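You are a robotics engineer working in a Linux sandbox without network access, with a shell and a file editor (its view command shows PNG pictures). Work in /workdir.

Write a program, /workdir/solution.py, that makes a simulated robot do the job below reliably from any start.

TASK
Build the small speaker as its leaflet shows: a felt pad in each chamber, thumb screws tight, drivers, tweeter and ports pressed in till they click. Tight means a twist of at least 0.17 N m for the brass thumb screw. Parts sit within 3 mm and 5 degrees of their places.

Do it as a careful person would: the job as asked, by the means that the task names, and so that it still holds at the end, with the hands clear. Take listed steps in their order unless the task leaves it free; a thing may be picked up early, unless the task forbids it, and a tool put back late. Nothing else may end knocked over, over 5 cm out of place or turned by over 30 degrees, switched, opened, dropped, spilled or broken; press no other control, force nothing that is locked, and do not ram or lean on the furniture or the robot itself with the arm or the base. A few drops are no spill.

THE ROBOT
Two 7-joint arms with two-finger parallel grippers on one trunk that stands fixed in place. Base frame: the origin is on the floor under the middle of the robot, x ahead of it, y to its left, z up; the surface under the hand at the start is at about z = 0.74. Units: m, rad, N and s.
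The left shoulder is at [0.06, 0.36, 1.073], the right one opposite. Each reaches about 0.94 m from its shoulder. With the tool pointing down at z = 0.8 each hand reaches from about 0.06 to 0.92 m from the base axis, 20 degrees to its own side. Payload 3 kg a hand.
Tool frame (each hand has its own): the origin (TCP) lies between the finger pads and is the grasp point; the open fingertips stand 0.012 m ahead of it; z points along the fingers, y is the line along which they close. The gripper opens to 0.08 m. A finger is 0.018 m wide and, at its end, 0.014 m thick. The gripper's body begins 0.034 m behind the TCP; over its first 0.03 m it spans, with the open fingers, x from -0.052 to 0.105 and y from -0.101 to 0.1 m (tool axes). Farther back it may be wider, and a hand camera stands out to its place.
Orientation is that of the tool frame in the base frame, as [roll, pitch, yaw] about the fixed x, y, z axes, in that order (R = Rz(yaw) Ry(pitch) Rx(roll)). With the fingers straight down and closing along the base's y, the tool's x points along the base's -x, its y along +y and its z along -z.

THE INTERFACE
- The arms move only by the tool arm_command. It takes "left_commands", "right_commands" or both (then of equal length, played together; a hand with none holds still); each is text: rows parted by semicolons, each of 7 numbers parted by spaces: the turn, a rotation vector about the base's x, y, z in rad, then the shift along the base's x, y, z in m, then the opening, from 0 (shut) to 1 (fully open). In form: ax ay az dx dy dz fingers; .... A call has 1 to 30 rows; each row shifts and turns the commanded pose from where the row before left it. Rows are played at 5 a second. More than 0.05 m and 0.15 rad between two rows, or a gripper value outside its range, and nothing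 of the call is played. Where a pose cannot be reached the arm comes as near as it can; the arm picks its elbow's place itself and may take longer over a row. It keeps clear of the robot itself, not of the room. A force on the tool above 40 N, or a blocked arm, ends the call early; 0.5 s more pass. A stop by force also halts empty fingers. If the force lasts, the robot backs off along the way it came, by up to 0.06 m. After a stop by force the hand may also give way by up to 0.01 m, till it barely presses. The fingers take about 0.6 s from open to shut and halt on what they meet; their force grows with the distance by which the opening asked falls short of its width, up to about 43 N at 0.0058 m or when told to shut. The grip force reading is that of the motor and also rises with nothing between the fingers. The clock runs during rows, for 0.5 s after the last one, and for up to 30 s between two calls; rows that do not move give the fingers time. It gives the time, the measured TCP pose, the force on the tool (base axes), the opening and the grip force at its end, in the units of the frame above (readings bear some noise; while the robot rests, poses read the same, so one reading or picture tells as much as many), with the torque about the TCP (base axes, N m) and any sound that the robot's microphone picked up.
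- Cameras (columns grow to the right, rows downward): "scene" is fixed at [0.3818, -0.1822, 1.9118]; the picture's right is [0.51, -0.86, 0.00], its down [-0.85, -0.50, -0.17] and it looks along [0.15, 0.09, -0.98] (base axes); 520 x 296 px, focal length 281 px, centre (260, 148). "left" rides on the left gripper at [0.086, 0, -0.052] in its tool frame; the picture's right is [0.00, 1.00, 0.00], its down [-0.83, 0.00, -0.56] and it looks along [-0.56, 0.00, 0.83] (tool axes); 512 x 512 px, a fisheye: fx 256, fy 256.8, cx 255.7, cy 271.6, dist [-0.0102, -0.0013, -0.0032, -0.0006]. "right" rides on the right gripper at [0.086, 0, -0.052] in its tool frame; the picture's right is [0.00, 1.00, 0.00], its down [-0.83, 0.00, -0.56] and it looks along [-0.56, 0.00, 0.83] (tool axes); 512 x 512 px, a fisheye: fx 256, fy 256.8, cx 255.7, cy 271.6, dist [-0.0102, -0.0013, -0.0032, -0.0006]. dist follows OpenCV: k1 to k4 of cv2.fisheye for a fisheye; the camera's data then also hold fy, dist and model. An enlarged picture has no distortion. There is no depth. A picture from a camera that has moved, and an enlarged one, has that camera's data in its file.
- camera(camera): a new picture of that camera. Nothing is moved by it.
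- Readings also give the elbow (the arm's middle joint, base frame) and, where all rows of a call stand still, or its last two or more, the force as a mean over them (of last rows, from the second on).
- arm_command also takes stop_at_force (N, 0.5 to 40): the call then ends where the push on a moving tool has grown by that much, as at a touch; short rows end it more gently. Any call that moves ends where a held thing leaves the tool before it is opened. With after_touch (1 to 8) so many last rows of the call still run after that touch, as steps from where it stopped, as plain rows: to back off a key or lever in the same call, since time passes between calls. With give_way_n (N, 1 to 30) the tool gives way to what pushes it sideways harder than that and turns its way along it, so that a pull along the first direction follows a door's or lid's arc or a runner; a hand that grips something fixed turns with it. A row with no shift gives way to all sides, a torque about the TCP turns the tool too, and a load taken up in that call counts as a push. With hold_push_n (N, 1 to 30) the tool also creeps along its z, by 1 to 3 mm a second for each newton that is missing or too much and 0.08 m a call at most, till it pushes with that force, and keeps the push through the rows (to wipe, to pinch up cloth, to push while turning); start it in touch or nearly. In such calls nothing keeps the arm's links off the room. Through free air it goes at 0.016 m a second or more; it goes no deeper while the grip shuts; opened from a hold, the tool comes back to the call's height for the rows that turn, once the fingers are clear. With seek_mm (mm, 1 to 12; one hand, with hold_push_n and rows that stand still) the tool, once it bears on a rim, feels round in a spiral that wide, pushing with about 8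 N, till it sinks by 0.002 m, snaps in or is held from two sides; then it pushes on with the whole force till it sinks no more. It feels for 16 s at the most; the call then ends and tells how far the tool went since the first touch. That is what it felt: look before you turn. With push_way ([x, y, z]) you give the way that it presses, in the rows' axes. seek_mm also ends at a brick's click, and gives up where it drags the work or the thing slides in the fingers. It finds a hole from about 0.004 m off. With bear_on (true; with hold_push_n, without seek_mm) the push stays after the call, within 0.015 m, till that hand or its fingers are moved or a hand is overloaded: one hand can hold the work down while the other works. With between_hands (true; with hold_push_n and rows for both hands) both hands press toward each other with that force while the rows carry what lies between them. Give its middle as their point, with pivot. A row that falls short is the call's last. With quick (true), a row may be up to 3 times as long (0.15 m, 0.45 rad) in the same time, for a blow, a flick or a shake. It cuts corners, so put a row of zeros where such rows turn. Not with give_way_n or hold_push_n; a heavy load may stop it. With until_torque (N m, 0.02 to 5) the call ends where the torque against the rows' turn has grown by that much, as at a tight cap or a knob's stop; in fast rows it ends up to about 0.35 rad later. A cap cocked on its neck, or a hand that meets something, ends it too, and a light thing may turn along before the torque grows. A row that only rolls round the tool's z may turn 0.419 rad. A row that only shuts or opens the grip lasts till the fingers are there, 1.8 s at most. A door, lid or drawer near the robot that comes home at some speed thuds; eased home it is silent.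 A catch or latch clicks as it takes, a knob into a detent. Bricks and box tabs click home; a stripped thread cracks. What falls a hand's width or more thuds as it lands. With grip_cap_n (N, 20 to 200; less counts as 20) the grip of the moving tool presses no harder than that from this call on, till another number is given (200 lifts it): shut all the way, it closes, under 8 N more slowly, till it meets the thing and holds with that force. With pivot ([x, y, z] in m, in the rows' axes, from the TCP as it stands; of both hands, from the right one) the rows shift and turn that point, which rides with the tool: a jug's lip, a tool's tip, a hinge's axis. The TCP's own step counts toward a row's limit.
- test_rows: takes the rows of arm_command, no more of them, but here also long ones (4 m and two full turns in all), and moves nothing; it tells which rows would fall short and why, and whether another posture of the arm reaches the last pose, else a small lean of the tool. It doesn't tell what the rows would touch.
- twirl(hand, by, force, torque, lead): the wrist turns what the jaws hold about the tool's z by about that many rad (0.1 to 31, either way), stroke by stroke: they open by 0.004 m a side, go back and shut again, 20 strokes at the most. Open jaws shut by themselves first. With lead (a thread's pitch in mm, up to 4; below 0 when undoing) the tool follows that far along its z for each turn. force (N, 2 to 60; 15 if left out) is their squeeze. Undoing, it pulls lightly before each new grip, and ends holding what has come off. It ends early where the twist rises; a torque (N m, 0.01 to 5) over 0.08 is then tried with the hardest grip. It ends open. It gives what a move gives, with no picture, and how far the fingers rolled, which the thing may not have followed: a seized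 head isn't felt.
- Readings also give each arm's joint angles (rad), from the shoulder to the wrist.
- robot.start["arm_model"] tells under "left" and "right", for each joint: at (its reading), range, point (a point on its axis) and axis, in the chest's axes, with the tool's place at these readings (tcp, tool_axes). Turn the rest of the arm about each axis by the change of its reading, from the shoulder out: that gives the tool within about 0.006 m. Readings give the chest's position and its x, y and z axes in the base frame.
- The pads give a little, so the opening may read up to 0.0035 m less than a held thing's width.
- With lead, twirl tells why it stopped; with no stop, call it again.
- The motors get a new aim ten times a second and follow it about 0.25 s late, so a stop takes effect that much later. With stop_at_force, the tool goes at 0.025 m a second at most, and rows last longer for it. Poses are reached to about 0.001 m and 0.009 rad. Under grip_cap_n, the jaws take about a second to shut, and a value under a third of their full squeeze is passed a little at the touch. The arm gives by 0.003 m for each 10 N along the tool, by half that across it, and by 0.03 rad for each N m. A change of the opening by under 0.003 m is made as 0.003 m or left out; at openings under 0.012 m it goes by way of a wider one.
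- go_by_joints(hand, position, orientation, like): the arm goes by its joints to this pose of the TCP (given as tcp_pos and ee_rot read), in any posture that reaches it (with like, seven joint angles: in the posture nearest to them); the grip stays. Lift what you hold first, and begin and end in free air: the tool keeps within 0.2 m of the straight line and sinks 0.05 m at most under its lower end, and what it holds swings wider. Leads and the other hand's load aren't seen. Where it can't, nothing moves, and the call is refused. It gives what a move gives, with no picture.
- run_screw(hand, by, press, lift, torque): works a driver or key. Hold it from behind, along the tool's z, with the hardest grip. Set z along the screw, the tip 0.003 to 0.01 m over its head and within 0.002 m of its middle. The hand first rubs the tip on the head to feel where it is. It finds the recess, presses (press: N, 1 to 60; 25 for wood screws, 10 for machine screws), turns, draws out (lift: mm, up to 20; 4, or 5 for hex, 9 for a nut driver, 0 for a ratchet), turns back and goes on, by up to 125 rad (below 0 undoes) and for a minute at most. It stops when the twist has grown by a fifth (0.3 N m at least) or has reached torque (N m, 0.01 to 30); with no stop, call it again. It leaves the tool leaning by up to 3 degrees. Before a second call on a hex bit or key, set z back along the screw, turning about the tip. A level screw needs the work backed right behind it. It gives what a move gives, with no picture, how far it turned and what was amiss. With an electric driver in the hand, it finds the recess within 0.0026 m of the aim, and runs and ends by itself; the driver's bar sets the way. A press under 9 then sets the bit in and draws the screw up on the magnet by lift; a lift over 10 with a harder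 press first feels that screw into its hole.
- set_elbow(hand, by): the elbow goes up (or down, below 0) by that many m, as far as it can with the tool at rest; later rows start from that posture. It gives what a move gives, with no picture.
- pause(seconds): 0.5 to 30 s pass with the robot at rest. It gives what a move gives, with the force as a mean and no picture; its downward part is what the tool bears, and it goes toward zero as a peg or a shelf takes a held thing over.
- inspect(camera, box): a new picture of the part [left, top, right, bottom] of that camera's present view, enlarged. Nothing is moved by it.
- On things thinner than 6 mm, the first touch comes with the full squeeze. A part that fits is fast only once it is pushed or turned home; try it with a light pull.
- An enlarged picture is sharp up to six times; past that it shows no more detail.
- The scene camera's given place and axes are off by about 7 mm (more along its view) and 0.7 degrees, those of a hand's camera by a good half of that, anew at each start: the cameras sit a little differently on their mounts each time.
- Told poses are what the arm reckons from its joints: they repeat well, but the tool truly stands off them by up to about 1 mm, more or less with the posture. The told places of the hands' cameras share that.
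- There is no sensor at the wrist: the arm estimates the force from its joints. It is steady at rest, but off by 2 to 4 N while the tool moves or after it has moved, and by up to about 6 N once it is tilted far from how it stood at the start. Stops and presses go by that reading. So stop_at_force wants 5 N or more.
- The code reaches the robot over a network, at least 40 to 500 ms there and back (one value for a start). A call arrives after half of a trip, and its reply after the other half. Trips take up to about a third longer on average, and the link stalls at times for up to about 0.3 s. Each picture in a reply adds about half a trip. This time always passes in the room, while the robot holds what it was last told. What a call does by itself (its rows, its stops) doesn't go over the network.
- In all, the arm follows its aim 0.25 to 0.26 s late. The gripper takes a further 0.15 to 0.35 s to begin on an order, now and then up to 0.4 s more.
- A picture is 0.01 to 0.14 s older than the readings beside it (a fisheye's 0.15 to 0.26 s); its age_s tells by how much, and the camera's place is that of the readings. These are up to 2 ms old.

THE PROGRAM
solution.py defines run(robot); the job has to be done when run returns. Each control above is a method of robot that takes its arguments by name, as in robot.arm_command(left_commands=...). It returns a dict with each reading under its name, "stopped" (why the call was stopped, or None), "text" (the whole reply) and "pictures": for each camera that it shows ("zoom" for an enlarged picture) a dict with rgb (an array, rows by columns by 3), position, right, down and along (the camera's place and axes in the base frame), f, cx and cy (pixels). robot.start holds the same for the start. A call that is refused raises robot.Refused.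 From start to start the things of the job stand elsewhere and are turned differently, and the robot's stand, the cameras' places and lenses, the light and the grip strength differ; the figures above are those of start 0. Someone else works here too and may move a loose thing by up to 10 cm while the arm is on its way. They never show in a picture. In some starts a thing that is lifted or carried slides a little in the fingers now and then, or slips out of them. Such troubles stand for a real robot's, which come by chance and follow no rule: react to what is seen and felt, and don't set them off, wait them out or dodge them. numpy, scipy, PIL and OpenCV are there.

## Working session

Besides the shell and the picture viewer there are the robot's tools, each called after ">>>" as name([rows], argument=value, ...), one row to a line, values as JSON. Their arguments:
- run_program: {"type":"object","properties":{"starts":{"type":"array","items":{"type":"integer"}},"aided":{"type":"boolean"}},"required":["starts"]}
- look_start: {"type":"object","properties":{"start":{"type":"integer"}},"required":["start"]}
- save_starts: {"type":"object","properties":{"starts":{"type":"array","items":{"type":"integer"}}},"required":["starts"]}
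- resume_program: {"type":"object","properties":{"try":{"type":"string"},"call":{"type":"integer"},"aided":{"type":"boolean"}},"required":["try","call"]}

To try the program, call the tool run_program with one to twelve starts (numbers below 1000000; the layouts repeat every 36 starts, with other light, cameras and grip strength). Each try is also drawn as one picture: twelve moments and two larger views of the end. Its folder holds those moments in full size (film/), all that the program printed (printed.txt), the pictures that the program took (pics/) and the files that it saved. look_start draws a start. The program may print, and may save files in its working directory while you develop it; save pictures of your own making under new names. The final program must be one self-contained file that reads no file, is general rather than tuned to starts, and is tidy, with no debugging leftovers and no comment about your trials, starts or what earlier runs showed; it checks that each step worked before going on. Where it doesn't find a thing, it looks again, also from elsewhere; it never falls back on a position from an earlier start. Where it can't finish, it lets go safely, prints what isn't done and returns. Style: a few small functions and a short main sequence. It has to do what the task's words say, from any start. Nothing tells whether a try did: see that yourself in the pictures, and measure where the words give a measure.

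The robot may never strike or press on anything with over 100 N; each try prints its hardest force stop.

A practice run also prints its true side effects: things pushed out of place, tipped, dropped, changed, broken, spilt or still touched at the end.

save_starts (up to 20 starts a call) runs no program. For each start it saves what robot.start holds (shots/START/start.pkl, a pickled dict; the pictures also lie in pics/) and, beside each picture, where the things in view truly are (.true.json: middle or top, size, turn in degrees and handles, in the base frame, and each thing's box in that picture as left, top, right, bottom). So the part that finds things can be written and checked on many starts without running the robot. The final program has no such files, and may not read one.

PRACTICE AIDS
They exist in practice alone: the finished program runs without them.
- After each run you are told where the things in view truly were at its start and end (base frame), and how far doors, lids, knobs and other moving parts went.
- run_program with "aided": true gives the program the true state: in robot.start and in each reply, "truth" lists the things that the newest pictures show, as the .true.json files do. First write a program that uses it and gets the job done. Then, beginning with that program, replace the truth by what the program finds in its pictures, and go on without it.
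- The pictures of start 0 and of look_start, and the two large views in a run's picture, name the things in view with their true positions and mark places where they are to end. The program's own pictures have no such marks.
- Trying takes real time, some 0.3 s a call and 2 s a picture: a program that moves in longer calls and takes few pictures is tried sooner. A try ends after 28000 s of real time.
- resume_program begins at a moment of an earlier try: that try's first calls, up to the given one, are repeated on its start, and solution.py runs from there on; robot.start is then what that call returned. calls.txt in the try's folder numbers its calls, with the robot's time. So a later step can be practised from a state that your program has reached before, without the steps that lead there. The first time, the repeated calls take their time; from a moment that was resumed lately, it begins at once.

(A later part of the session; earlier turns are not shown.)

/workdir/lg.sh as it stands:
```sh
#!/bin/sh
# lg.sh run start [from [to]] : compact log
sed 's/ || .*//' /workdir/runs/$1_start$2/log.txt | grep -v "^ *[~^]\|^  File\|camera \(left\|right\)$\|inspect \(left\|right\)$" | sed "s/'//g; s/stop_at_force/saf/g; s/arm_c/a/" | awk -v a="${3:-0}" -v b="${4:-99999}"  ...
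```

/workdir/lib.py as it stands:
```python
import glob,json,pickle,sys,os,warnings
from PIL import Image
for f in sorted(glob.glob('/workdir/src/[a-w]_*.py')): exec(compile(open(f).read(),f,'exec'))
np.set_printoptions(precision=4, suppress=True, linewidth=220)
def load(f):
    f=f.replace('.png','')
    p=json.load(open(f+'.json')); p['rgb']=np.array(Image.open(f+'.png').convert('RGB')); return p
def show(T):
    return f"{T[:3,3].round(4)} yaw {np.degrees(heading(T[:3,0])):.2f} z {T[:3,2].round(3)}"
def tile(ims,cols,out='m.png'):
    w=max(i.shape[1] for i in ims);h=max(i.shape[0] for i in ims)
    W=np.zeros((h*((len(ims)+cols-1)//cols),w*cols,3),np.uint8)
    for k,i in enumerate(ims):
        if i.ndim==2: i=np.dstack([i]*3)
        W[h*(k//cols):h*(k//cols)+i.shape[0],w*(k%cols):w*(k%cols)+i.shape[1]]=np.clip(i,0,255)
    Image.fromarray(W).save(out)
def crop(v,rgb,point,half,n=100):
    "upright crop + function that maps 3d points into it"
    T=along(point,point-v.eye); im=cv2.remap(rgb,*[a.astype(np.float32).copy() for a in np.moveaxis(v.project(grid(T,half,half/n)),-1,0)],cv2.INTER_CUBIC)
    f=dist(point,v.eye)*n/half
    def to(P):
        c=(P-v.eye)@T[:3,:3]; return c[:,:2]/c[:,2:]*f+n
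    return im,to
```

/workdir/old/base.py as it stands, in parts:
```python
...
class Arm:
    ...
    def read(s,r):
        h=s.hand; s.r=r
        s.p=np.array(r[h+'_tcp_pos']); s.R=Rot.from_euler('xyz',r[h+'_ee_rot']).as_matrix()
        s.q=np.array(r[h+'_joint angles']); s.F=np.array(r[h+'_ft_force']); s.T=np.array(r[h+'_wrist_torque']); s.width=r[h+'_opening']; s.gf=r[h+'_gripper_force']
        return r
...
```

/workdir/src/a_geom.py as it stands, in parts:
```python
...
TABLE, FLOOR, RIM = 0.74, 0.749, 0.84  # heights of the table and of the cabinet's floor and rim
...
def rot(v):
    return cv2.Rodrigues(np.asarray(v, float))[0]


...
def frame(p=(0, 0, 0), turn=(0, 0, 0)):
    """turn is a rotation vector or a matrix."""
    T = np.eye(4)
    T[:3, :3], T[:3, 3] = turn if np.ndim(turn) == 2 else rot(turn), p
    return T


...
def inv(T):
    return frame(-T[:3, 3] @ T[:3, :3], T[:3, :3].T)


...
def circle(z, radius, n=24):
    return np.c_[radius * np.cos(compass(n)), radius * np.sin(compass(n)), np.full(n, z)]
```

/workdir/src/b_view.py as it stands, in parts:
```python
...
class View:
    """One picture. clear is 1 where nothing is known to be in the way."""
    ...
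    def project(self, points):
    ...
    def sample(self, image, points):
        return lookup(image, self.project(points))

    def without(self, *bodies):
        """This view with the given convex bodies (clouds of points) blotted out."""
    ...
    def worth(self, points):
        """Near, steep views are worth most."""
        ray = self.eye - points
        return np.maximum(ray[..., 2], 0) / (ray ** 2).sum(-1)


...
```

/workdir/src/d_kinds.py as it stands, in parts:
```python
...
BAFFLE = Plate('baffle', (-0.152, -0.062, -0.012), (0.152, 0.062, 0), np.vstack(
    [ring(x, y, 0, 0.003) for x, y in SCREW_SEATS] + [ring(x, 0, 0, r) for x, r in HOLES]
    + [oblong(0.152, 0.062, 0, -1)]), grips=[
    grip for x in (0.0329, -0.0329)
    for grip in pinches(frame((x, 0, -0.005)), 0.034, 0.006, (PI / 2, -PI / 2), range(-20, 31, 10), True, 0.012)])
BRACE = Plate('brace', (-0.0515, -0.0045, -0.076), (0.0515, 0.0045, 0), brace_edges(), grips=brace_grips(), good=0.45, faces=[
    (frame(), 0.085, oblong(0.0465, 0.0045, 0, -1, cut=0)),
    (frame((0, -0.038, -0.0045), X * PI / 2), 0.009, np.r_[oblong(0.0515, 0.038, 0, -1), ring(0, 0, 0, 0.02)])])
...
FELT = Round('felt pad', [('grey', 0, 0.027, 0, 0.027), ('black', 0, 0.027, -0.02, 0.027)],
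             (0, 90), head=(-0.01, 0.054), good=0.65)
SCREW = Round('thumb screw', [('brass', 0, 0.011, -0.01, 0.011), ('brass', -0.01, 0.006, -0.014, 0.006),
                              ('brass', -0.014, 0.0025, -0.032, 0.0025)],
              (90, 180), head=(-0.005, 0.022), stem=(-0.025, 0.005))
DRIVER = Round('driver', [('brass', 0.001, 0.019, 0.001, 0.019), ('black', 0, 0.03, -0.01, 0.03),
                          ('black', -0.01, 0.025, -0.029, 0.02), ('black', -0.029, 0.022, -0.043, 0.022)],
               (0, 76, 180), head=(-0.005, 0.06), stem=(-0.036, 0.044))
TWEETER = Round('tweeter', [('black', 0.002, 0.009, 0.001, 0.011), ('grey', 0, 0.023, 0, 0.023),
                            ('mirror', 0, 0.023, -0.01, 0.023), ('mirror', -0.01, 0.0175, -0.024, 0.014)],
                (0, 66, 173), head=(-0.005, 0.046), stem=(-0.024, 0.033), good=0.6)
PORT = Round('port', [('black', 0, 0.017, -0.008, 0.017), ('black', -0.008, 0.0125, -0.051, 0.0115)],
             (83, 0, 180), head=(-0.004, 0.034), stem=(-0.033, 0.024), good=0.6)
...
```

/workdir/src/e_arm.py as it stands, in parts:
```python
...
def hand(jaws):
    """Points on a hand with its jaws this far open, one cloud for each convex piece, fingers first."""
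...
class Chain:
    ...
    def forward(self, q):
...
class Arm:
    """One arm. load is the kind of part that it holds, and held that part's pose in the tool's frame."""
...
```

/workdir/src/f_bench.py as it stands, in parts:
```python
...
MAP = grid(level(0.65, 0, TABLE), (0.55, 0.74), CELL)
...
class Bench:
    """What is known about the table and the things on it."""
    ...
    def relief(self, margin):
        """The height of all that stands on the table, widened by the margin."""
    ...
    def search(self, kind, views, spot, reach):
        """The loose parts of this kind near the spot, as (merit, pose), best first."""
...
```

```bash
cd /workdir; cat > lq.sh <<'E'
#!/bin/sh
# quiet log: without plain moves
/workdir/lg.sh "$@" | grep -v "^  #[0-9]* a[0-9]* [^{[]*\[[^]]*\] F\[[^]]*\] w[0-9.]* q7 [-0-9.]* *$" | grep -v "^< sight\|^> free_h\|^> insert\|^< check_load\|^    \|^< grasp" | sed 's/ turned \[[^]]*\]//; s/true tilt/tt/'
E
chmod +x lq.sh; W=200 ./lq.sh 015 12 35 330
```

```text
< search 6s brace 0.88 [0.592 0.317 0.824] t0 | 0.61 [0.606 0.169 0.91 ] t0 | 0.56 [0.526 0.148 0.845] t90 | 0.52 [0.6   0.196 0.833] t90 | 0.52 [0.52  0.301 0.773] t90 | 0.48 [0.55  0.306 0.744] t90
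< locate 7s [0.5923 0.3175 0.8241] yaw 91.4 tilt 0 [err [ 1.2 -2.7 -0.9] tt 0 yaw -89.0]
< plan 0s left final True w 0.009 lean 0 cam 91
  fit pick brace merit 0.94 moved [-0.4 -0.5  0.2] [err [ 0.7 -3.2 -0.7] tt 0 yaw -89.0]
  #44 a7 t181.6 L p[0.5906,0.3179,0.819] F[0.6,-0.1,1.9] w0.0285 q7 -1.173 {saf: 8} 
  fit check_load brace merit 0.55 moved [-2. -3.  7.] [err [ 8.1 -2.6  7.2] tt 0 yaw 0.0]
  fit sight cabinet merit 0.99 moved [0.3 0.3 0.2] [err [ 1.8 -1.4  0.2] tt 0 yaw -90.0]
  #51 a21 t196.3 L p[0.5904,0.0787,0.8945] F[1.0,-1.4,0.3] w0.0086 q7 0.571 {saf: 8} [stopped in row 6 (left hand): TOUCH]
  #52 a2 t199.1 L p[0.5922,0.0788,0.888] F[0.3,-0.8,2.2] w0.0086 q7 0.559 {hold_push_n: 8,seek_mm: 4,push_way: [0,0,-1]} [the left tool went since the first touch: [0.0019,-0.0002,-0.0061],stopped in 
  #53 a17 t200.8 L p[0.5941,0.079,0.8883] F[2.6,-0.8,1.4] w0.0086 q7 0.555 {saf: 8} [stopped in row 3 (left hand): TOUCH]
  fit check_load brace merit 0.74 moved [-2.3 -1.9  2.8] [err [ 2.7 -2.6  7.6] tt 13 yaw 1.0]
  fit sight cabinet merit 0.99 moved [-0.3  0.6  0. ] [err [ 1.6 -1.9  0. ] tt 0 yaw -90.0]
  #58 a21 t209.3 L p[0.593,0.08,0.8894] F[1.8,1.2,3.6] w0.0086 q7 0.616 {saf: 8} [stopped in row 5 (left hand): TOUCH]
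  #59 a2 t219.0 L p[0.5929,0.0786,0.8207] F[0.3,1.1,5.5] w0.0086 q7 0.653 {hold_push_n: 8,seek_mm: 4,push_way: [0,0,-1]} [the left tool went since the first touch: [-0.0002,-0.0012,-0.0687]]
  #60 a4 t220.5 L p[0.5927,0.0785,0.8206] F[0.8,0.8,1.6] w0.0086 q7 0.656 {saf: 8} [stopped in row 2 (left hand): TOUCH]
  fit check_load brace merit 0.65 moved [-1.4  0.2  4.7] [err [ 4.9 -2.6 12.9] tt 5 yaw 1.0]
  fit sight cabinet merit 0.97 moved [-0.4 -0.3  0.2] [err [ 1.1 -2.1  0.2] tt 0 yaw -90.0]
  #65 a20 t229.2 L p[0.5939,0.0798,0.8872] F[3.7,0.7,-0.2] w0.0086 q7 0.552 {saf: 8} [stopped in row 6 (left hand): TOUCH]
  #66 a2 t235.6 L p[0.6015,0.0794,0.874] F[0.5,-0.3,1.0] w0.0086 q7 0.51 {hold_push_n: 8,seek_mm: 4,push_way: [0,0,-1]} [the left tool went since the first touch: [0.0074,-0.0004,-0.0102],stopped in r
  #67 a15 t237.4 L p[0.6029,0.0796,0.8704] F[0.9,-0.7,-1.3] w0.0086 q7 0.51 {saf: 8} [stopped in row 4 (left hand): TOUCH]
  fit check_load brace merit 0.75 moved [ 1.7  1.2 -3.7] [err [ 2.8 -1.3  7.6] tt 22 yaw 1.0]
  fit sight cabinet merit 0.98 moved [-0.2  0.1  0.2] [err [ 1.9 -2.   0.2] tt 0 yaw -90.0]
  #72 a21 t246.4 L p[0.5942,0.0786,0.8866] F[0.8,0.8,2.5] w0.0086 q7 0.654 {saf: 8} [stopped in row 6 (left hand): TOUCH]
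  #73 a2 t253.4 L p[0.5949,0.0805,0.8663] F[-0.7,0.0,3.2] w0.0086 q7 0.668 {hold_push_n: 8,seek_mm: 4,push_way: [0,0,-1]} [the left tool went since the first touch: [0.0007,0.0019,-0.0203],stopped in 
  #74 a13 t255.0 L p[0.5947,0.0803,0.8652] F[-0.6,-0.6,0.9] w0.0086 q7 0.672 {saf: 8} [stopped in row 2 (left hand): TOUCH]
!! insert: the brace does not go into its seat
> lay_down 
  #76 a7 t262.8 L p[0.4605,-0.2399,0.8173] F[0.0,0.1,2.4] w0.0086 q7 0.412 {saf: 6} [stopped in row 6 (left hand): TOUCH]
> fetch ===== brace (2 to go) after call 78
< search 8s brace 0.75 [ 0.454 -0.235  0.817] t0 | 0.59 [ 0.573 -0.044  0.831] t90 | 0.51 [ 0.55  -0.032  0.911] t0 | 0.49 [0.617 0.225 0.823] t97 | 0.48 [ 0.608 -0.018  0.926] t0 | 0.47 [ 0.663 -0.04
< locate 9s [ 0.4542 -0.2349  0.8169] yaw 134.8 tilt 0 [err [ 0.  -1.   0.9] tt 0 yaw -45.0]
< plan 1s right final True w 0.009 lean 0 cam 135
  fit pick brace merit 0.88 moved [ 0.4 -0.2  0.2] [err [ 0.3 -1.2  1.1] tt 0 yaw -45.0]
  #87 a6 t301.8 R p[0.4542,-0.2339,0.8111] F[-1.4,-1.3,0.9] w0.0294 q7 1.258 {saf: 8} 
  #89 a2 t305.2 R p[0.4541,-0.2341,0.8407] F[1.7,0.1,0.0] w0.0 q7 1.182  [stopped in row 2 (right hand): the held thing left the tool]
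!! fetch: the brace slipped out
> fetch ===== brace (2 to go) after call 91
< search 8s brace 0.79 [ 0.439 -0.224  0.818] t0 | 0.56 [ 0.572 -0.044  0.831] t90 | 0.54 [ 0.557 -0.02   0.911] t0 | 0.52 [ 0.66  -0.042  0.83 ] t90 | 0.52 [0.632 0.007 0.832] t89 | 0.48 [ 0.617 -0.1
< locate 9s [ 0.4394 -0.2241  0.8177] yaw 131.6 tilt 0 [err [ 0.5 -1.1  1.7] tt 0 yaw -48.0]
< plan 1s right final True w 0.009 lean 0 cam 132
  fit pick brace merit 0.82 moved [-0.   0.2  0.3] [err [ 0.4 -0.9  2. ] tt 0 yaw -48.0]
  #99 a6 t336.0 R p[0.4399,-0.2236,0.8119] F[-0.4,-2.1,1.5] w0.0291 q7 1.358 {saf: 8} 
  fit check_load brace merit 0.70 moved [-0.4  0.2 -2.8] [err [ 2.1 -0.7 -0.3] tt 0 yaw 1.0]
  fit sight cabinet merit 1.00 moved [-2.4  1.   0.3] [err [ 0.5 -1.1  0.3] tt 0 yaw -90.0]
  #106 a21 t353.1 R p[0.589,0.0013,0.8226] F[1.8,-0.9,2.7] w0.0086 q7 0.82 {saf: 8} [stopped in row 21 (right hand): TOUCH]
> finished [-0.0385  0.     -0.015 ]
  fit sight cabinet merit 0.97 moved [0.2 0.4 0.4] [err [ 0.7 -0.7  0.4] tt 0 yaw -90.0]
  fit hover brace merit 0.77 moved [-2.4  0.5  0.3] [err [-0.7 -0.7  0.8] tt 0 yaw 1.0]
  #112 a7 t364.4 R p[0.5854,0.0023,0.8379] F[2.0,-1.5,1.4] w0.0 q7 0.845 {saf: 6} [stopped in row 6 (right hand): TOUCH]
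  #113 a10 t367.5 R p[0.5855,0.0021,0.8378] F[0.8,-1.9,8.7] w0.0 q7 0.845 {hold_push_n: 10} 
< finished 1s True
> fetch ===== brace (1 to go) after call 113
< search 10s brace 0.90 [0.54  0.316 0.823] t0 | 0.57 [0.541 0.277 0.824] t3 | 0.56 [0.594 0.197 0.833] t90 | 0.53 [0.59  0.123 0.911] t0 | 0.51 [0.576 0.153 0.925] t0 | 0.49 [0.592 0.305 0.746] t90
< locate 11s [0.5397 0.3164 0.8234] yaw 91.5 tilt 0 [err [ 1.8 -2.6 -1.6] tt 0 yaw -89.0]
< plan 1s left final True w 0.009 lean 0 cam 92
  fit pick brace merit 0.94 moved [-0.2 -0.5  0.5] [err [ 1.4 -3.2 -1.1] tt 0 yaw -89.0]
  #123 a6 t405.4 L p[0.5387,0.3162,0.8191] F[0.4,0.3,2.0] w0.0285 q7 -1.356 {saf: 8} 
  fit check_load brace merit 0.57 moved [-2.7 -3.6  6.9] [err [ 6.2 -3.   5.9] tt 0 yaw -1.0]
  fit sight cabinet merit 0.98 moved [ 0.6 -1.4  0.1] [err [ 1.2 -1.9  0.1] tt 0 yaw -90.0]
  #130 a21 t420.0 L p[0.588,0.0796,0.8901] F[-0.3,0.8,2.4] w0.0086 q7 0.595 {saf: 8} [stopped in row 6 (left hand): TOUCH]
  #131 a2 t432.2 L p[0.5889,0.0835,0.8829] F[0.2,-1.7,1.2] w0.0086 q7 0.618 {hold_push_n: 8,seek_mm: 4,push_way: [0,0,-1]} [the left tool went since the first touch: [0.0006,0.0039,-0.0068],stopped in
  #132 a16 t433.9 L p[0.5905,0.0837,0.8807] F[1.9,0.0,0.9] w0.0086 q7 0.618 {saf: 8} [stopped in row 3 (left hand): TOUCH]
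  fit check_load brace merit 0.73 moved [-0.9 -0.3  1.2] [err [ 0.9 -2.3  5.5] tt 16 yaw 3.0]
  fit sight cabinet merit 0.99 moved [-4.4  1.5  0.1] [err [ 1.8 -1.4  0.1] tt 0 yaw -88.0]
  #137 a21 t445.4 L p[0.5853,0.0801,0.8198] F[-1.3,-1.2,2.7] w0.0086 q7 0.78 {saf: 8} [stopped in row 20 (left hand): TOUCH]
  #138 a2 t463.2 L p[0.583,0.0836,0.8177] F[-4.4,-6.4,9.0] w0.0086 q7 0.784 {hold_push_n: 8,seek_mm: 4,push_way: [0,0,-1]} [the left tool went since the first touch: [-0.0025,0.0033,-0.0015]]
  #139 a3 t464.8 L p[0.5835,0.0836,0.8178] F[-0.3,-2.7,0.9] w0.0086 q7 0.785 {saf: 8} [stopped in row 3 (left hand): TOUCH]
  fit check_load brace merit 0.70 moved [1.1 0.3 0.4] [err [ 2.6 -3.1  5.4] tt 0 yaw 2.0]
  fit sight cabinet merit 0.98 moved [-0.9  3.4  0.5] [err [ 0.9 -1.   0.5] tt 0 yaw -87.0]
  #144 a21 t473.6 L p[0.5832,0.0845,0.8889] F[-0.4,0.8,2.1] w0.0086 q7 0.695 {saf: 8} [stopped in row 6 (left hand): TOUCH]
  #145 a2 t481.8 L p[0.5831,0.0835,0.8189] F[0.4,0.0,3.1] w0.0086 q7 0.742 {hold_push_n: 8,seek_mm: 4,push_way: [0,0,-1]} [the left tool went since the first touch: [-0.0002,-0.0008,-0.0699],stopped i
  #146 a3 t483.4 L p[0.583,0.0833,0.8189] F[0.0,0.7,2.4] w0.0086 q7 0.74 {saf: 8} [stopped in row 2 (left hand): TOUCH]
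  fit check_load brace merit 0.65 moved [-2.7  0.1  4.7] [err [ 3.6 -1.5 11.2] tt 4 yaw 4.0]
  fit sight cabinet merit 0.99 moved [ 0.1 -0.2  0.2] [err [ 1.  -1.2  0.2] tt 0 yaw -87.0]
  #151 a20 t492.0 L p[0.5846,0.0842,0.8868] F[0.5,0.5,1.3] w0.0086 q7 0.572 {saf: 8} [stopped in row 5 (left hand): TOUCH]
  #152 a2 t497.3 L p[0.5903,0.0847,0.8786] F[0.3,-1.0,1.3] w0.0086 q7 0.545 {hold_push_n: 8,seek_mm: 4,push_way: [0,0,-1]} [the left tool went since the first touch: [0.005,0.0012,-0.0065],stopped in 
  #153 a16 t498.9 L p[0.5908,0.0845,0.8763] F[-0.3,-0.6,0.4] w0.0086 q7 0.543 {saf: 8} [stopped in row 3 (left hand): TOUCH]
!! insert: the brace does not go into its seat
> lay_down 
  #156 a7 t508.6 L p[0.4602,-0.24,0.816] F[-1.0,0.5,2.1] w0.0086 q7 1.143 {saf: 6} [stopped in row 5 (left hand): TOUCH]
> fetch ===== brace (1 to go) after call 158
< search 8s brace 0.82 [ 0.451 -0.241  0.817] t0 | 0.71 [0.56  0.051 0.845] t90 | 0.63 [ 0.571 -0.04   0.831] t90 | 0.57 [ 0.562 -0.013  0.91 ] t0 | 0.46 [ 0.55  -0.056  0.911] t0 | 0.42 [ 0.569 -0.00
< locate 9s [ 0.4505 -0.2407  0.8167] yaw 179.6 tilt 0 [err [ 1.5 -0.5  0.7] tt 0 yaw 0.0]
< plan 1s right final True w 0.009 lean 0 cam 180
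  fit pick brace merit 0.68 moved [-0.5 -0.3  0.3] [err [ 1.  -0.9  1.1] tt 0 yaw 0.0]
  #167 a7 t547.3 R p[0.4498,-0.2407,0.8117] F[1.5,-2.5,1.0] w0.0291 q7 0.48 {saf: 8} 
  fit check_load brace merit 0.68 moved [-0.6  0.3  0. ] [err [2.8 0.  1.1] tt 0 yaw 4.0]
  fit sight cabinet merit 1.00 moved [-1.2  0.7  0.4] [err [-0.2 -0.4  0.4] tt 0 yaw -87.0]
  #174 a21 t562.4 R p[0.5808,0.0816,0.8919] F[1.7,-0.5,0.1] w0.0086 q7 0.848 {saf: 8} [stopped in row 7 (right hand): TOUCH]
  #175 a2 t570.7 R p[0.5794,0.0822,0.8211] F[0.3,-1.3,0.9] w0.0086 q7 0.902 {hold_push_n: 8,seek_mm: 4,push_way: [0,0,-1]} [the right tool went since the first touch: [-0.0015,0.0003,-0.0704],stopped 
> finished [ 0.0385  0.     -0.015 ]
  fit sight cabinet merit 0.96 moved [-0.4  0.3  0.3] [err [ 0.5 -0.   0.3] tt 0 yaw -87.0]
  fit hover brace merit 0.61 moved [ 3.5 -0.6  0.5] [err [ 4.  -0.2  0.8] tt 0 yaw 3.0]
  #181 a7 t581.9 R p[0.5833,0.083,0.8377] F[2.1,-2.0,0.8] w0.0 q7 0.942 {saf: 6} [stopped in row 7 (right hand): TOUCH]
  #182 a10 t584.9 R p[0.5833,0.0837,0.838] F[-1.4,-3.1,10.2] w0.0 q7 0.942 {hold_push_n: 10} 
< finished 0s True
> fetch ===== felt pad (3 to go) after call 182
< search 17s felt pad 0.84 [0.392 0.267 0.76 ] t0 | 0.79 [0.781 0.37  0.76 ] t0 | 0.72 [0.688 0.113 0.767] t90 | 0.69 [0.678 0.281 0.76 ] t0 | 0.65 [0.841 0.054 0.789] t0 | 0.30 [ 0.871 -0.361  0.751]
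< search 1s felt pad 0.92 [0.392 0.267 0.76 ] t0 | 0.89 [0.644 0.293 0.794] t90 | 0.78 [0.682 0.172 0.867] t90 | 0.76 [0.653 0.289 0.787] t0 | 0.69 [0.662 0.184 0.88 ] t90 | 0.55 [0.699 0.156 0.864] t
< locate 19s [0.3915 0.2671 0.76  ] yaw 0.0 tilt 0 [err [ 1.5 -2.9  0. ] tt 0 yaw -46.0]
< plan 1s left final True w 0.054 lean 0 cam 180
  fit pick felt pad merit 0.59 moved [0.4 0.7 0. ] [err [ 1.9 -2.1  0. ] tt 0 yaw -46.0]
  #192 a7 t631.8 L p[0.3914,0.2679,0.7544] F[0.4,0.3,1.4] w0.0736 q7 0.291 {saf: 8} 
  fit check_load felt pad merit 0.93 moved [2.7 1.7 0. ] [err [ 3.9  2.2 -1.5] tt 2 yaw 2.0]
  fit sight cabinet merit 0.98 moved [ 1.1 -0.8  0.7] [err [ 1.7 -0.9  0.7] tt 0 yaw -87.0]
  #199 a6 t645.6 L p[0.5737,0.126,0.8335] F[-0.3,0.3,1.6] w0.0467 q7 1.274 {saf: 8} 
> finished [ 0.085  0.    -0.071]
< finished 1s True
> fetch ===== felt pad (2 to go) after call 204
< search 1s felt pad 0.93 [0.678 0.281 0.76 ] t0 | 0.88 [0.782 0.37  0.76 ] t0 | 0.47 [0.61  0.479 0.764] t68 | -0.26 [0.685 0.505 0.767] t90
< locate 2s [0.7819 0.3698 0.76  ] yaw 0.0 tilt 0 [err [ 0.9 -2.2  0. ] tt 0 yaw -97.0]
< plan 0s left final True w 0.054 lean 0 cam 180
  fit pick felt pad merit -0.88 moved [67.5 61.5  0. ] [err [128.4  42.3   0. ] tt 0 yaw -96.0]
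!! fetch: the felt pad is no longer there
> fetch ===== felt pad (2 to go) after call 212
< search 1s felt pad 0.93 [0.678 0.281 0.76 ] t0 | 0.93 [0.723 0.386 0.76 ] t0 | -0.41 [0.684 0.505 0.767] t90 | -0.62 [0.672 0.506 0.76 ] t0
< locate 2s [0.7226 0.3863 0.76  ] yaw 0.0 tilt 0 [err [ 1.6 -2.7  0. ] tt 0 yaw -96.0]
< plan 1s left final True w 0.054 lean 0 cam 180
  fit pick felt pad merit 0.92 moved [1.1 1.5 0. ] [err [ 2.8 -1.2  0. ] tt 0 yaw -96.0]
  #220 a7 t708.8 L p[0.7228,0.388,0.7544] F[0.1,0.2,1.9] w0.0736 q7 -0.061 {saf: 8} 
  fit check_load felt pad merit 0.65 moved [-1.9 -2.5 -0.7] [err [ 3.5 -2.2  1.7] tt 2 yaw -95.0]
  fit sight cabinet merit 0.94 moved [ 0.1 -0.4  0.3] [err [ 1.6 -1.3  0.3] tt 0 yaw -87.0]
  #227 a6 t724.1 L p[0.5809,0.0445,0.8391] F[1.4,1.1,1.7] w0.0467 q7 0.49 {saf: 8} [stopped in row 6 (left hand): TOUCH]
> finished [ 0.     0.    -0.071]
< finished 1s True
> fetch ===== felt pad (1 to go) after call 232
< search 8s felt pad 0.85 [0.603 0.139 0.852] t90 | 0.70 [0.595 0.104 0.852] t90 | 0.66 [0.598 0.048 0.867] t90 | 0.40 [0.731 0.061 0.802] t90 | 0.23 [0.584 0.108 0.839] t0 | 0.18 [ 0.75  -0.051  0.80
< locate 9s [0.6035 0.1386 0.8523] yaw -90.2 tilt 90 [err [33.  22.2 93.3] tt 0 yaw 3.0]
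< plan 1s left final False w 0.054 lean 40 cam 75
  fit pick felt pad merit 0.64 moved [-30.5 -15.6   0. ] [err [ 3.   6.5 93.3] tt 0 yaw 3.0]
  #240 a6 t766.1 L p[0.5741,0.1293,0.8579] F[-0.4,0.4,2.4] w0.0736 q7 -0.721 {saf: 8} 
!! fetch: the felt pad has to be laid down elsewhere first
> lay_down 
  #244 a7 t778.4 L p[0.4194,0.3205,0.7765] F[0.7,0.8,1.2] w0.0454 q7 0.045 {saf: 6} 
> fetch ===== felt pad (1 to go) after call 246
< search 2s felt pad 0.00 [0.49  0.112 0.867] t90 | 0.00 [0.475 0.126 0.867] t90 | -0.17 [0.521 0.207 0.839] t0 | -0.32 [0.5   0.153 0.873] t47 | -0.46 [0.528 0.141 0.852] t48 | -0.60 [0.574 0.181 0.8
< search 2s felt pad 0.93 [0.678 0.281 0.76 ] t0 | 0.65 [0.599 0.148 0.867] t90 | 0.54 [0.583 0.146 0.812] t67 | 0.33 [0.637 0.135 0.767] t90 | 0.24 [0.592 0.145 0.86 ] t0 | 0.04 [0.652 0.183 0.767] t
< locate 6s [0.678  0.2814 0.76  ] yaw 0.0 tilt 0 [err [ 1.  -2.6  0. ] tt 0 yaw 49.0]
< plan 1s left final True w 0.054 lean 0 cam -165
  fit pick felt pad merit 0.90 moved [0.8 1.9 0. ] [err [ 1.8 -0.7  0. ] tt 0 yaw 49.0]
  #258 a7 t816.3 L p[0.6782,0.2843,0.7564] F[-0.6,-0.2,1.3] w0.0736 q7 0.295 {saf: 8} 
  #260 a2 t819.6 L p[0.6778,0.2842,0.7861] F[-0.3,-0.2,0.4] w0.0464 q7 0.302  [stopped in row 2 (left hand): the held thing left the tool]
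!! fetch: the felt pad slipped out
> fetch ===== felt pad (1 to go) after call 261
  #262 a12 t824.6 L p[0.764,0.353,0.9374] F[-1.1,0.3,0.1] w0.0454 q7 -0.023  [heard: thud,stopped in row 11 (left hand): the held thing left the tool]
!! locate: the left arm fell short
> fetch ===== felt pad (1 to go) after call 263
< search 3s felt pad 0.58 [0.838 0.047 0.766] t157 | 0.51 [0.751 0.071 0.764] t141 | 0.31 [ 0.756 -0.004  0.765] t98 | 0.28 [0.821 0.021 0.807] t69 | 0.25 [ 0.755 -0.064  0.802] t90
> survey 
  #277 go_by t870.5 L p[0.3601,0.4191,1.0797] F[0.0,0.1,0.8] w0.0454 q7 -0.182  
< search 16s felt pad 0.78 [0.766 0.366 0.767] t90 | 0.70 [0.836 0.173 0.802] t90 | 0.63 [0.839 0.188 0.791] t42 | 0.55 [ 0.947 -0.237  0.741] t81 | 0.54 [ 0.479 -0.411  0.731] t92 | 0.37 [0.771 0.368
< search 1s felt pad 0.84 [0.767 0.366 0.767] t90
< locate 24s [0.7669 0.366  0.767 ] yaw 90.0 tilt 90 [err [ 1.1 -2.   1. ] tt 93 yaw -2.0]
< plan 0s left final False w 0.054 lean 42 cam -107
  fit pick felt pad merit 0.87 moved [-2.7  4.1  0. ] [err [-0.4  2.1  1. ] tt 93 yaw -2.0]
  #294 a7 t938.3 L p[0.7651,0.3655,0.7712] F[0.1,2.0,1.4] w0.0736 q7 0.641 {saf: 8} 
!! fetch: the felt pad has to be laid down elsewhere first
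> lay_down 
  #298 a7 t948.8 L p[0.422,0.321,0.7744] F[0.5,1.7,2.4] w0.0467 q7 0.881 {saf: 6} 
> fetch ===== felt pad (1 to go) after call 300
< search 3s felt pad 0.93 [0.409 0.302 0.76 ] t0 | 0.00 [0.492 0.109 0.867] t90 | -0.12 [0.508 0.151 0.885] t91 | -0.16 [0.519 0.207 0.839] t0 | -0.46 [0.528 0.141 0.853] t48 | -0.58 [0.574 0.181 0.85
< locate 4s [0.4093 0.3023 0.76  ] yaw 0.0 tilt 0 [err [ 1.3 -2.7  0. ] tt 0 yaw -1.0]
< plan 1s left final True w 0.054 lean 0 cam 180
  fit pick felt pad merit 0.70 moved [0.7 0.7 0. ] [err [ 2.  -1.9  0. ] tt 0 yaw -1.0]
  #308 a7 t974.4 L p[0.412,0.3049,0.7547] F[0.5,0.3,2.4] w0.0736 q7 0.122 {saf: 8} 
  fit check_load felt pad merit 0.90 moved [ 5.3  1.3 -0.8] [err [ 6.8 -0.9 -1.5] tt 1 yaw -28.0]
  fit sight cabinet merit 0.95 moved [-0.4 -0.5  0.5] [err [ 1.3 -2.7  0.5] tt 0 yaw -87.0]
  #316 a7 t991.3 L p[0.5845,-0.0436,0.8353] F[0.8,0.5,1.5] w0.0467 q7 0.271 {saf: 8} 
> finished [-0.085  0.    -0.071]
< finished 1s True
> fetch ===== baffle (1 to go) after call 321
Traceback (most recent call last):
ValueError: need at least one array to concatenate
```

```bash
cd /workdir; python3 -c "
from PIL import Image
i=Image.open('runs/015_start12/film.png'); print(i.size)
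j=Image.open('start0/pics/000_scene.png'); print(j.size)
"; ls runs/015_start12/film | head -20; python3 - <<'E'
import json
d=json.load(open('/workdir/shots/0/pics/000_scene.true.json'))
print(d.keys())
for t in d['things']: print({k:v for k,v in t.items() if k not in('box','size','foot_top_z','tilt','yaw')})
E
```

```text
(1280, 1000)
(520, 296)
00_0s.png
01_25s.png
02_53s.png
03_97s.png
04_157s.png
05_219s.png
06_313s.png
07_401s.png
08_519s.png
09_640s.png
10_846s.png
11_1015s.png
dict_keys(['time_s', 'things'])
{'name': 'small speaker cabinet', 'centre': [0.639, 0.006, 0.79]}
{'name': 'window brace', 'centre': [0.495, 0.275, 0.787]}
{'name': 'window brace', 'centre': [0.546, 0.263, 0.787]}
{'name': 'felt pad', 'centre': [0.454, 0.089, 0.75]}
{'name': 'felt pad', 'centre': [0.805, 0.197, 0.75]}
{'name': 'felt pad', 'centre': [0.931, 0.337, 0.75]}
{'name': 'small baffle', 'centre': [0.801, -0.023, 0.768]}
{'name': 'brass thumb screw', 'centre': [0.47, -0.128, 0.751]}
{'name': 'brass thumb screw', 'centre': [0.577, -0.214, 0.751]}
{'name': 'brass thumb screw', 'centre': [0.402, -0.229, 0.751]}
{'name': 'brass thumb screw', 'centre': [0.48, -0.33, 0.751]}
{'name': 'cone driver', 'centre': [0.456, -0.022, 0.762]}
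{'name': 'cone driver', 'centre': [0.517, -0.417, 0.762]}
{'name': 'dome tweeter', 'centre': [0.899, -0.336, 0.753]}
{'name': 'port tube', 'centre': [0.586, -0.28, 0.755]}
{'name': 'port tube', 'centre': [0.652, -0.261, 0.755]}
```

View /workdir/runs/015_start12/film.png

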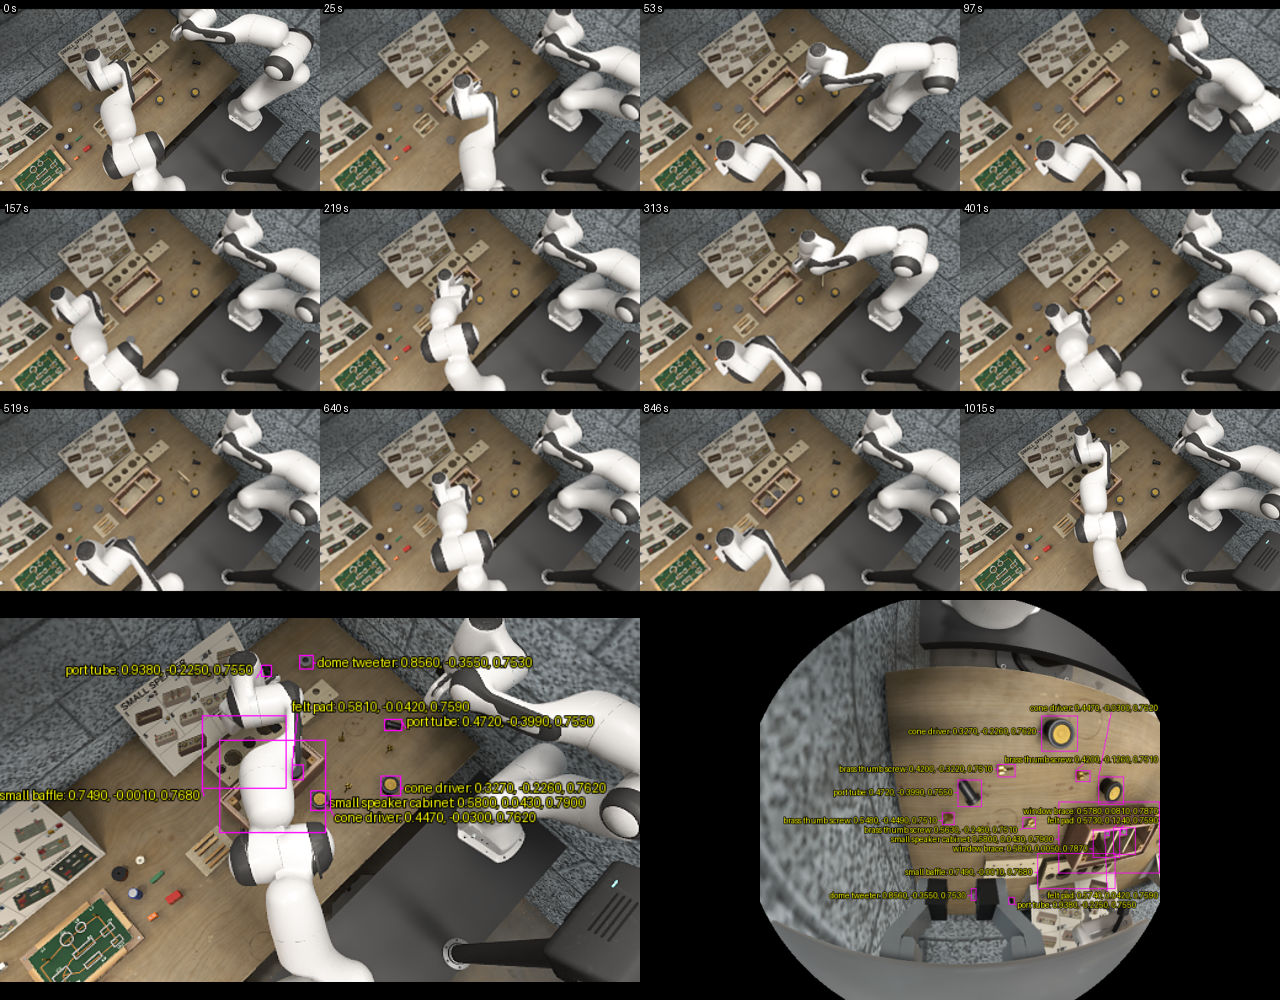

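```bash
cd /workdir; cat >> lib.py <<'E'

import re
class Run:
    "views and bench of a logged run, by call number"
    def __init__(s,run,start):
        s.d=f'/workdir/runs/{run:03d}_start{start}/' ; s.log=open(s.d+'log.txt').read().split('\n')
        fs=[f for f in sorted(glob.glob(s.d+'pics/*.png'),key=lambda f:int(os.path.basename(f).split('_')[0])) if not os.path.basename(f).startswith('000_')]
        s.calls=[];op={'left':.08,'right':.08};P={}
        for l in s.log:
            m=re.match(r'  #(\d+) (camera|inspect) (\w+)',l)
            if m: s.calls.append((int(m[1]),m[2],m[3],op[m[3]]))
            for h,w in re.findall(r' ([LR]) p\[[^]]*\] F\[[^]]*\] w([\d.]+)',l): op['left' if h=='L' else 'right']=float(w)
        s.files={c[0]:(f,)+c[1:] for c,f in zip(s.calls,fs)}
        s.states=sorted(int(f.split('_')[-1][:-4]) for f in glob.glob(s.d+'state_[0-9]*.pkl'))
        s.at(0)
    def at(s,n):
        k=max([k for k in s.states if k<=n],default=s.states[0] if s.states else 'learn')
        s.st=st=pickle.load(open(s.d+f'state_{k}.pkl','rb'))
        class R: start=st['start']
        s.bench=b=Bench([Arm(R,'left'),Arm(R,'right')])
        K={k.name:k for k in (BRACE,FELT,BAFFLE,SCREW,DRIVER,TWEETER,PORT)}
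        d=dict(st['bench']); d['leads']={K[k]:v for k,v in d['leads'].items()}; d['fitted']=[(K[k],x) for k,x in d['fitted']]
        b.__dict__.update(d)
        for a,(m,w) in zip(b.arms,st['cams']): a.camera.mount,a.camera.wood=m,w
        return b
    def view(s,n):
        f,ctl,side,w=s.files[n]; arm=s.bench.arms[side=='right']; p=load(f); v=View(p,arm.camera)
        if ctl=='camera': v.clear[415:]=0; T=v.told@inv(arm.perch)
        else:
            pos=[l for l in s.log if (m:=re.match(r'  #(\d+) .* [LR] p\[',l)) and int(m[1])<n and f' {side[0].upper()} p[' in l][-1]
            q=np.array(eval(pos.split(' || ')[1])); T=arm.chain.forward(q)[0]; T[:3,3]=v.told[:3,3]-T[:3,:3]@arm.perch[:3,3]
            m=re.search(r'rot(\[[^]]*\])',pos)
            if m: T=frame(eval(re.search(r'p(\[[^]]*\])',pos)[1]),Rotation.from_euler('xyz',eval(m[1])).as_matrix())
        v=v.without(*(at(T,piece) for piece in hand(round(w,3))[:6])); v.rgb=p['rgb']; v.tool=T; v.arm=arm
        return v
    def truth(s,n):
        return pickle.load(open(s.d+'truths.pkl','rb'))[n]
def draw(v,pts,k=2,col=(0,255,0),im=None):
    im=cv2.resize(v.rgb,None,fx=k,fy=k,interpolation=cv2.INTER_CUBIC) if im is None else im
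    for u in v.project(pts): cv2.circle(im,tuple((k*u+(k-1)/2).round().astype(int).tolist()),1,col,-1)
    return im
E
python3 - <<'E'
from lib import *
r=Run(15,12); print([(k,v[1][0]) for k,v in r.files.items() if 35<k<115])
ims=[r.view(n).rgb for n in (37,39,41,48,55,62,69,109)]
tile([i[:420,46:466] for i in ims],4)
E
```

```text
[(38, 'c'), (40, 'c'), (42, 'c'), (48, 'c'), (49, 'c'), (55, 'c'), (56, 'c'), (62, 'c'), (63, 'c'), (69, 'c'), (70, 'c'), (81, 'c'), (83, 'c'), (85, 'c'), (93, 'c'), (95, 'c'), (97, 'c'), (103, 'c'), (104, 'c'), (109, 'c'), (110, 'c')]Traceback (most recent call last):
  File "<stdin>", line 3, in <module>
  File "/workdir/lib.py", line 50, in view
    f,ctl,side,w=s.files[n]; arm=s.bench.arms[side=='right']; p=load(f); v=View(p,arm.camera)
                 ~~~~~~~^^^
KeyError: 37
```

```bash
cd /workdir; python3 - <<'E'
from lib import *
r=Run(15,12)
ims=[r.view(n).rgb for n in (38,40,42,48,55,69,85,109)]
tile([i[:420,26:486] for i in ims],4)
E
```

```text
(no output)
```

View /workdir/m.png

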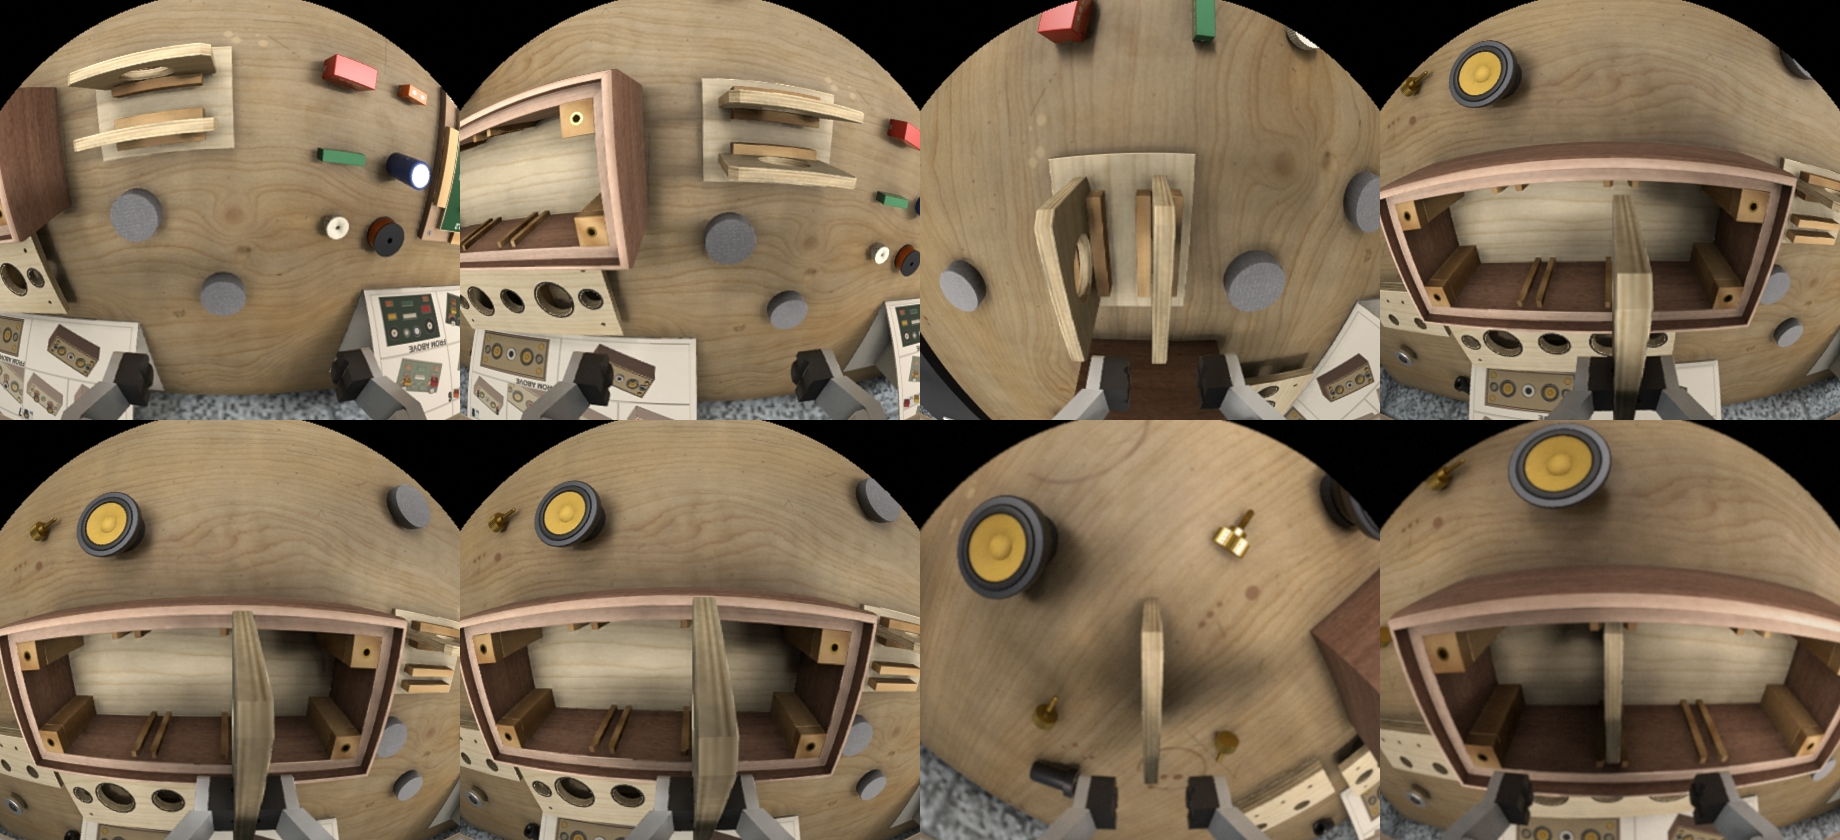

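```bash
cd /workdir; cat > t22.py <<'E'
from lib import *
ims=[]
for s,n in ((10,126),(3,35)):
    r=Run(15,s); b=r.at(n)
    V=[r.view(k) for k in sorted(r.files)[:8]]
    acc=0;tot=1e-9
    for v in V:
        w=v.worth(MAP)**6*(v.sample(v.clear,MAP)>.99); acc=acc+w[...,None]*v.sample(v.rgb,MAP); tot=tot+w
    m=(acc/tot[...,None]); R=b.relief(0)
    col=cv2.applyColorMap(np.clip((R-TABLE)*1500,0,255).astype(np.uint8),cv2.COLORMAP_JET)[...,::-1]
    o=np.where((R>TABLE+.001)[...,None],0.5*m+0.5*col,m)
    ims+=[np.rot90(m[::-1],1)[:,:],np.rot90(o[::-1],1)]
tile(ims,2)
E
python3 t22.py
```

```text
(no output)
```

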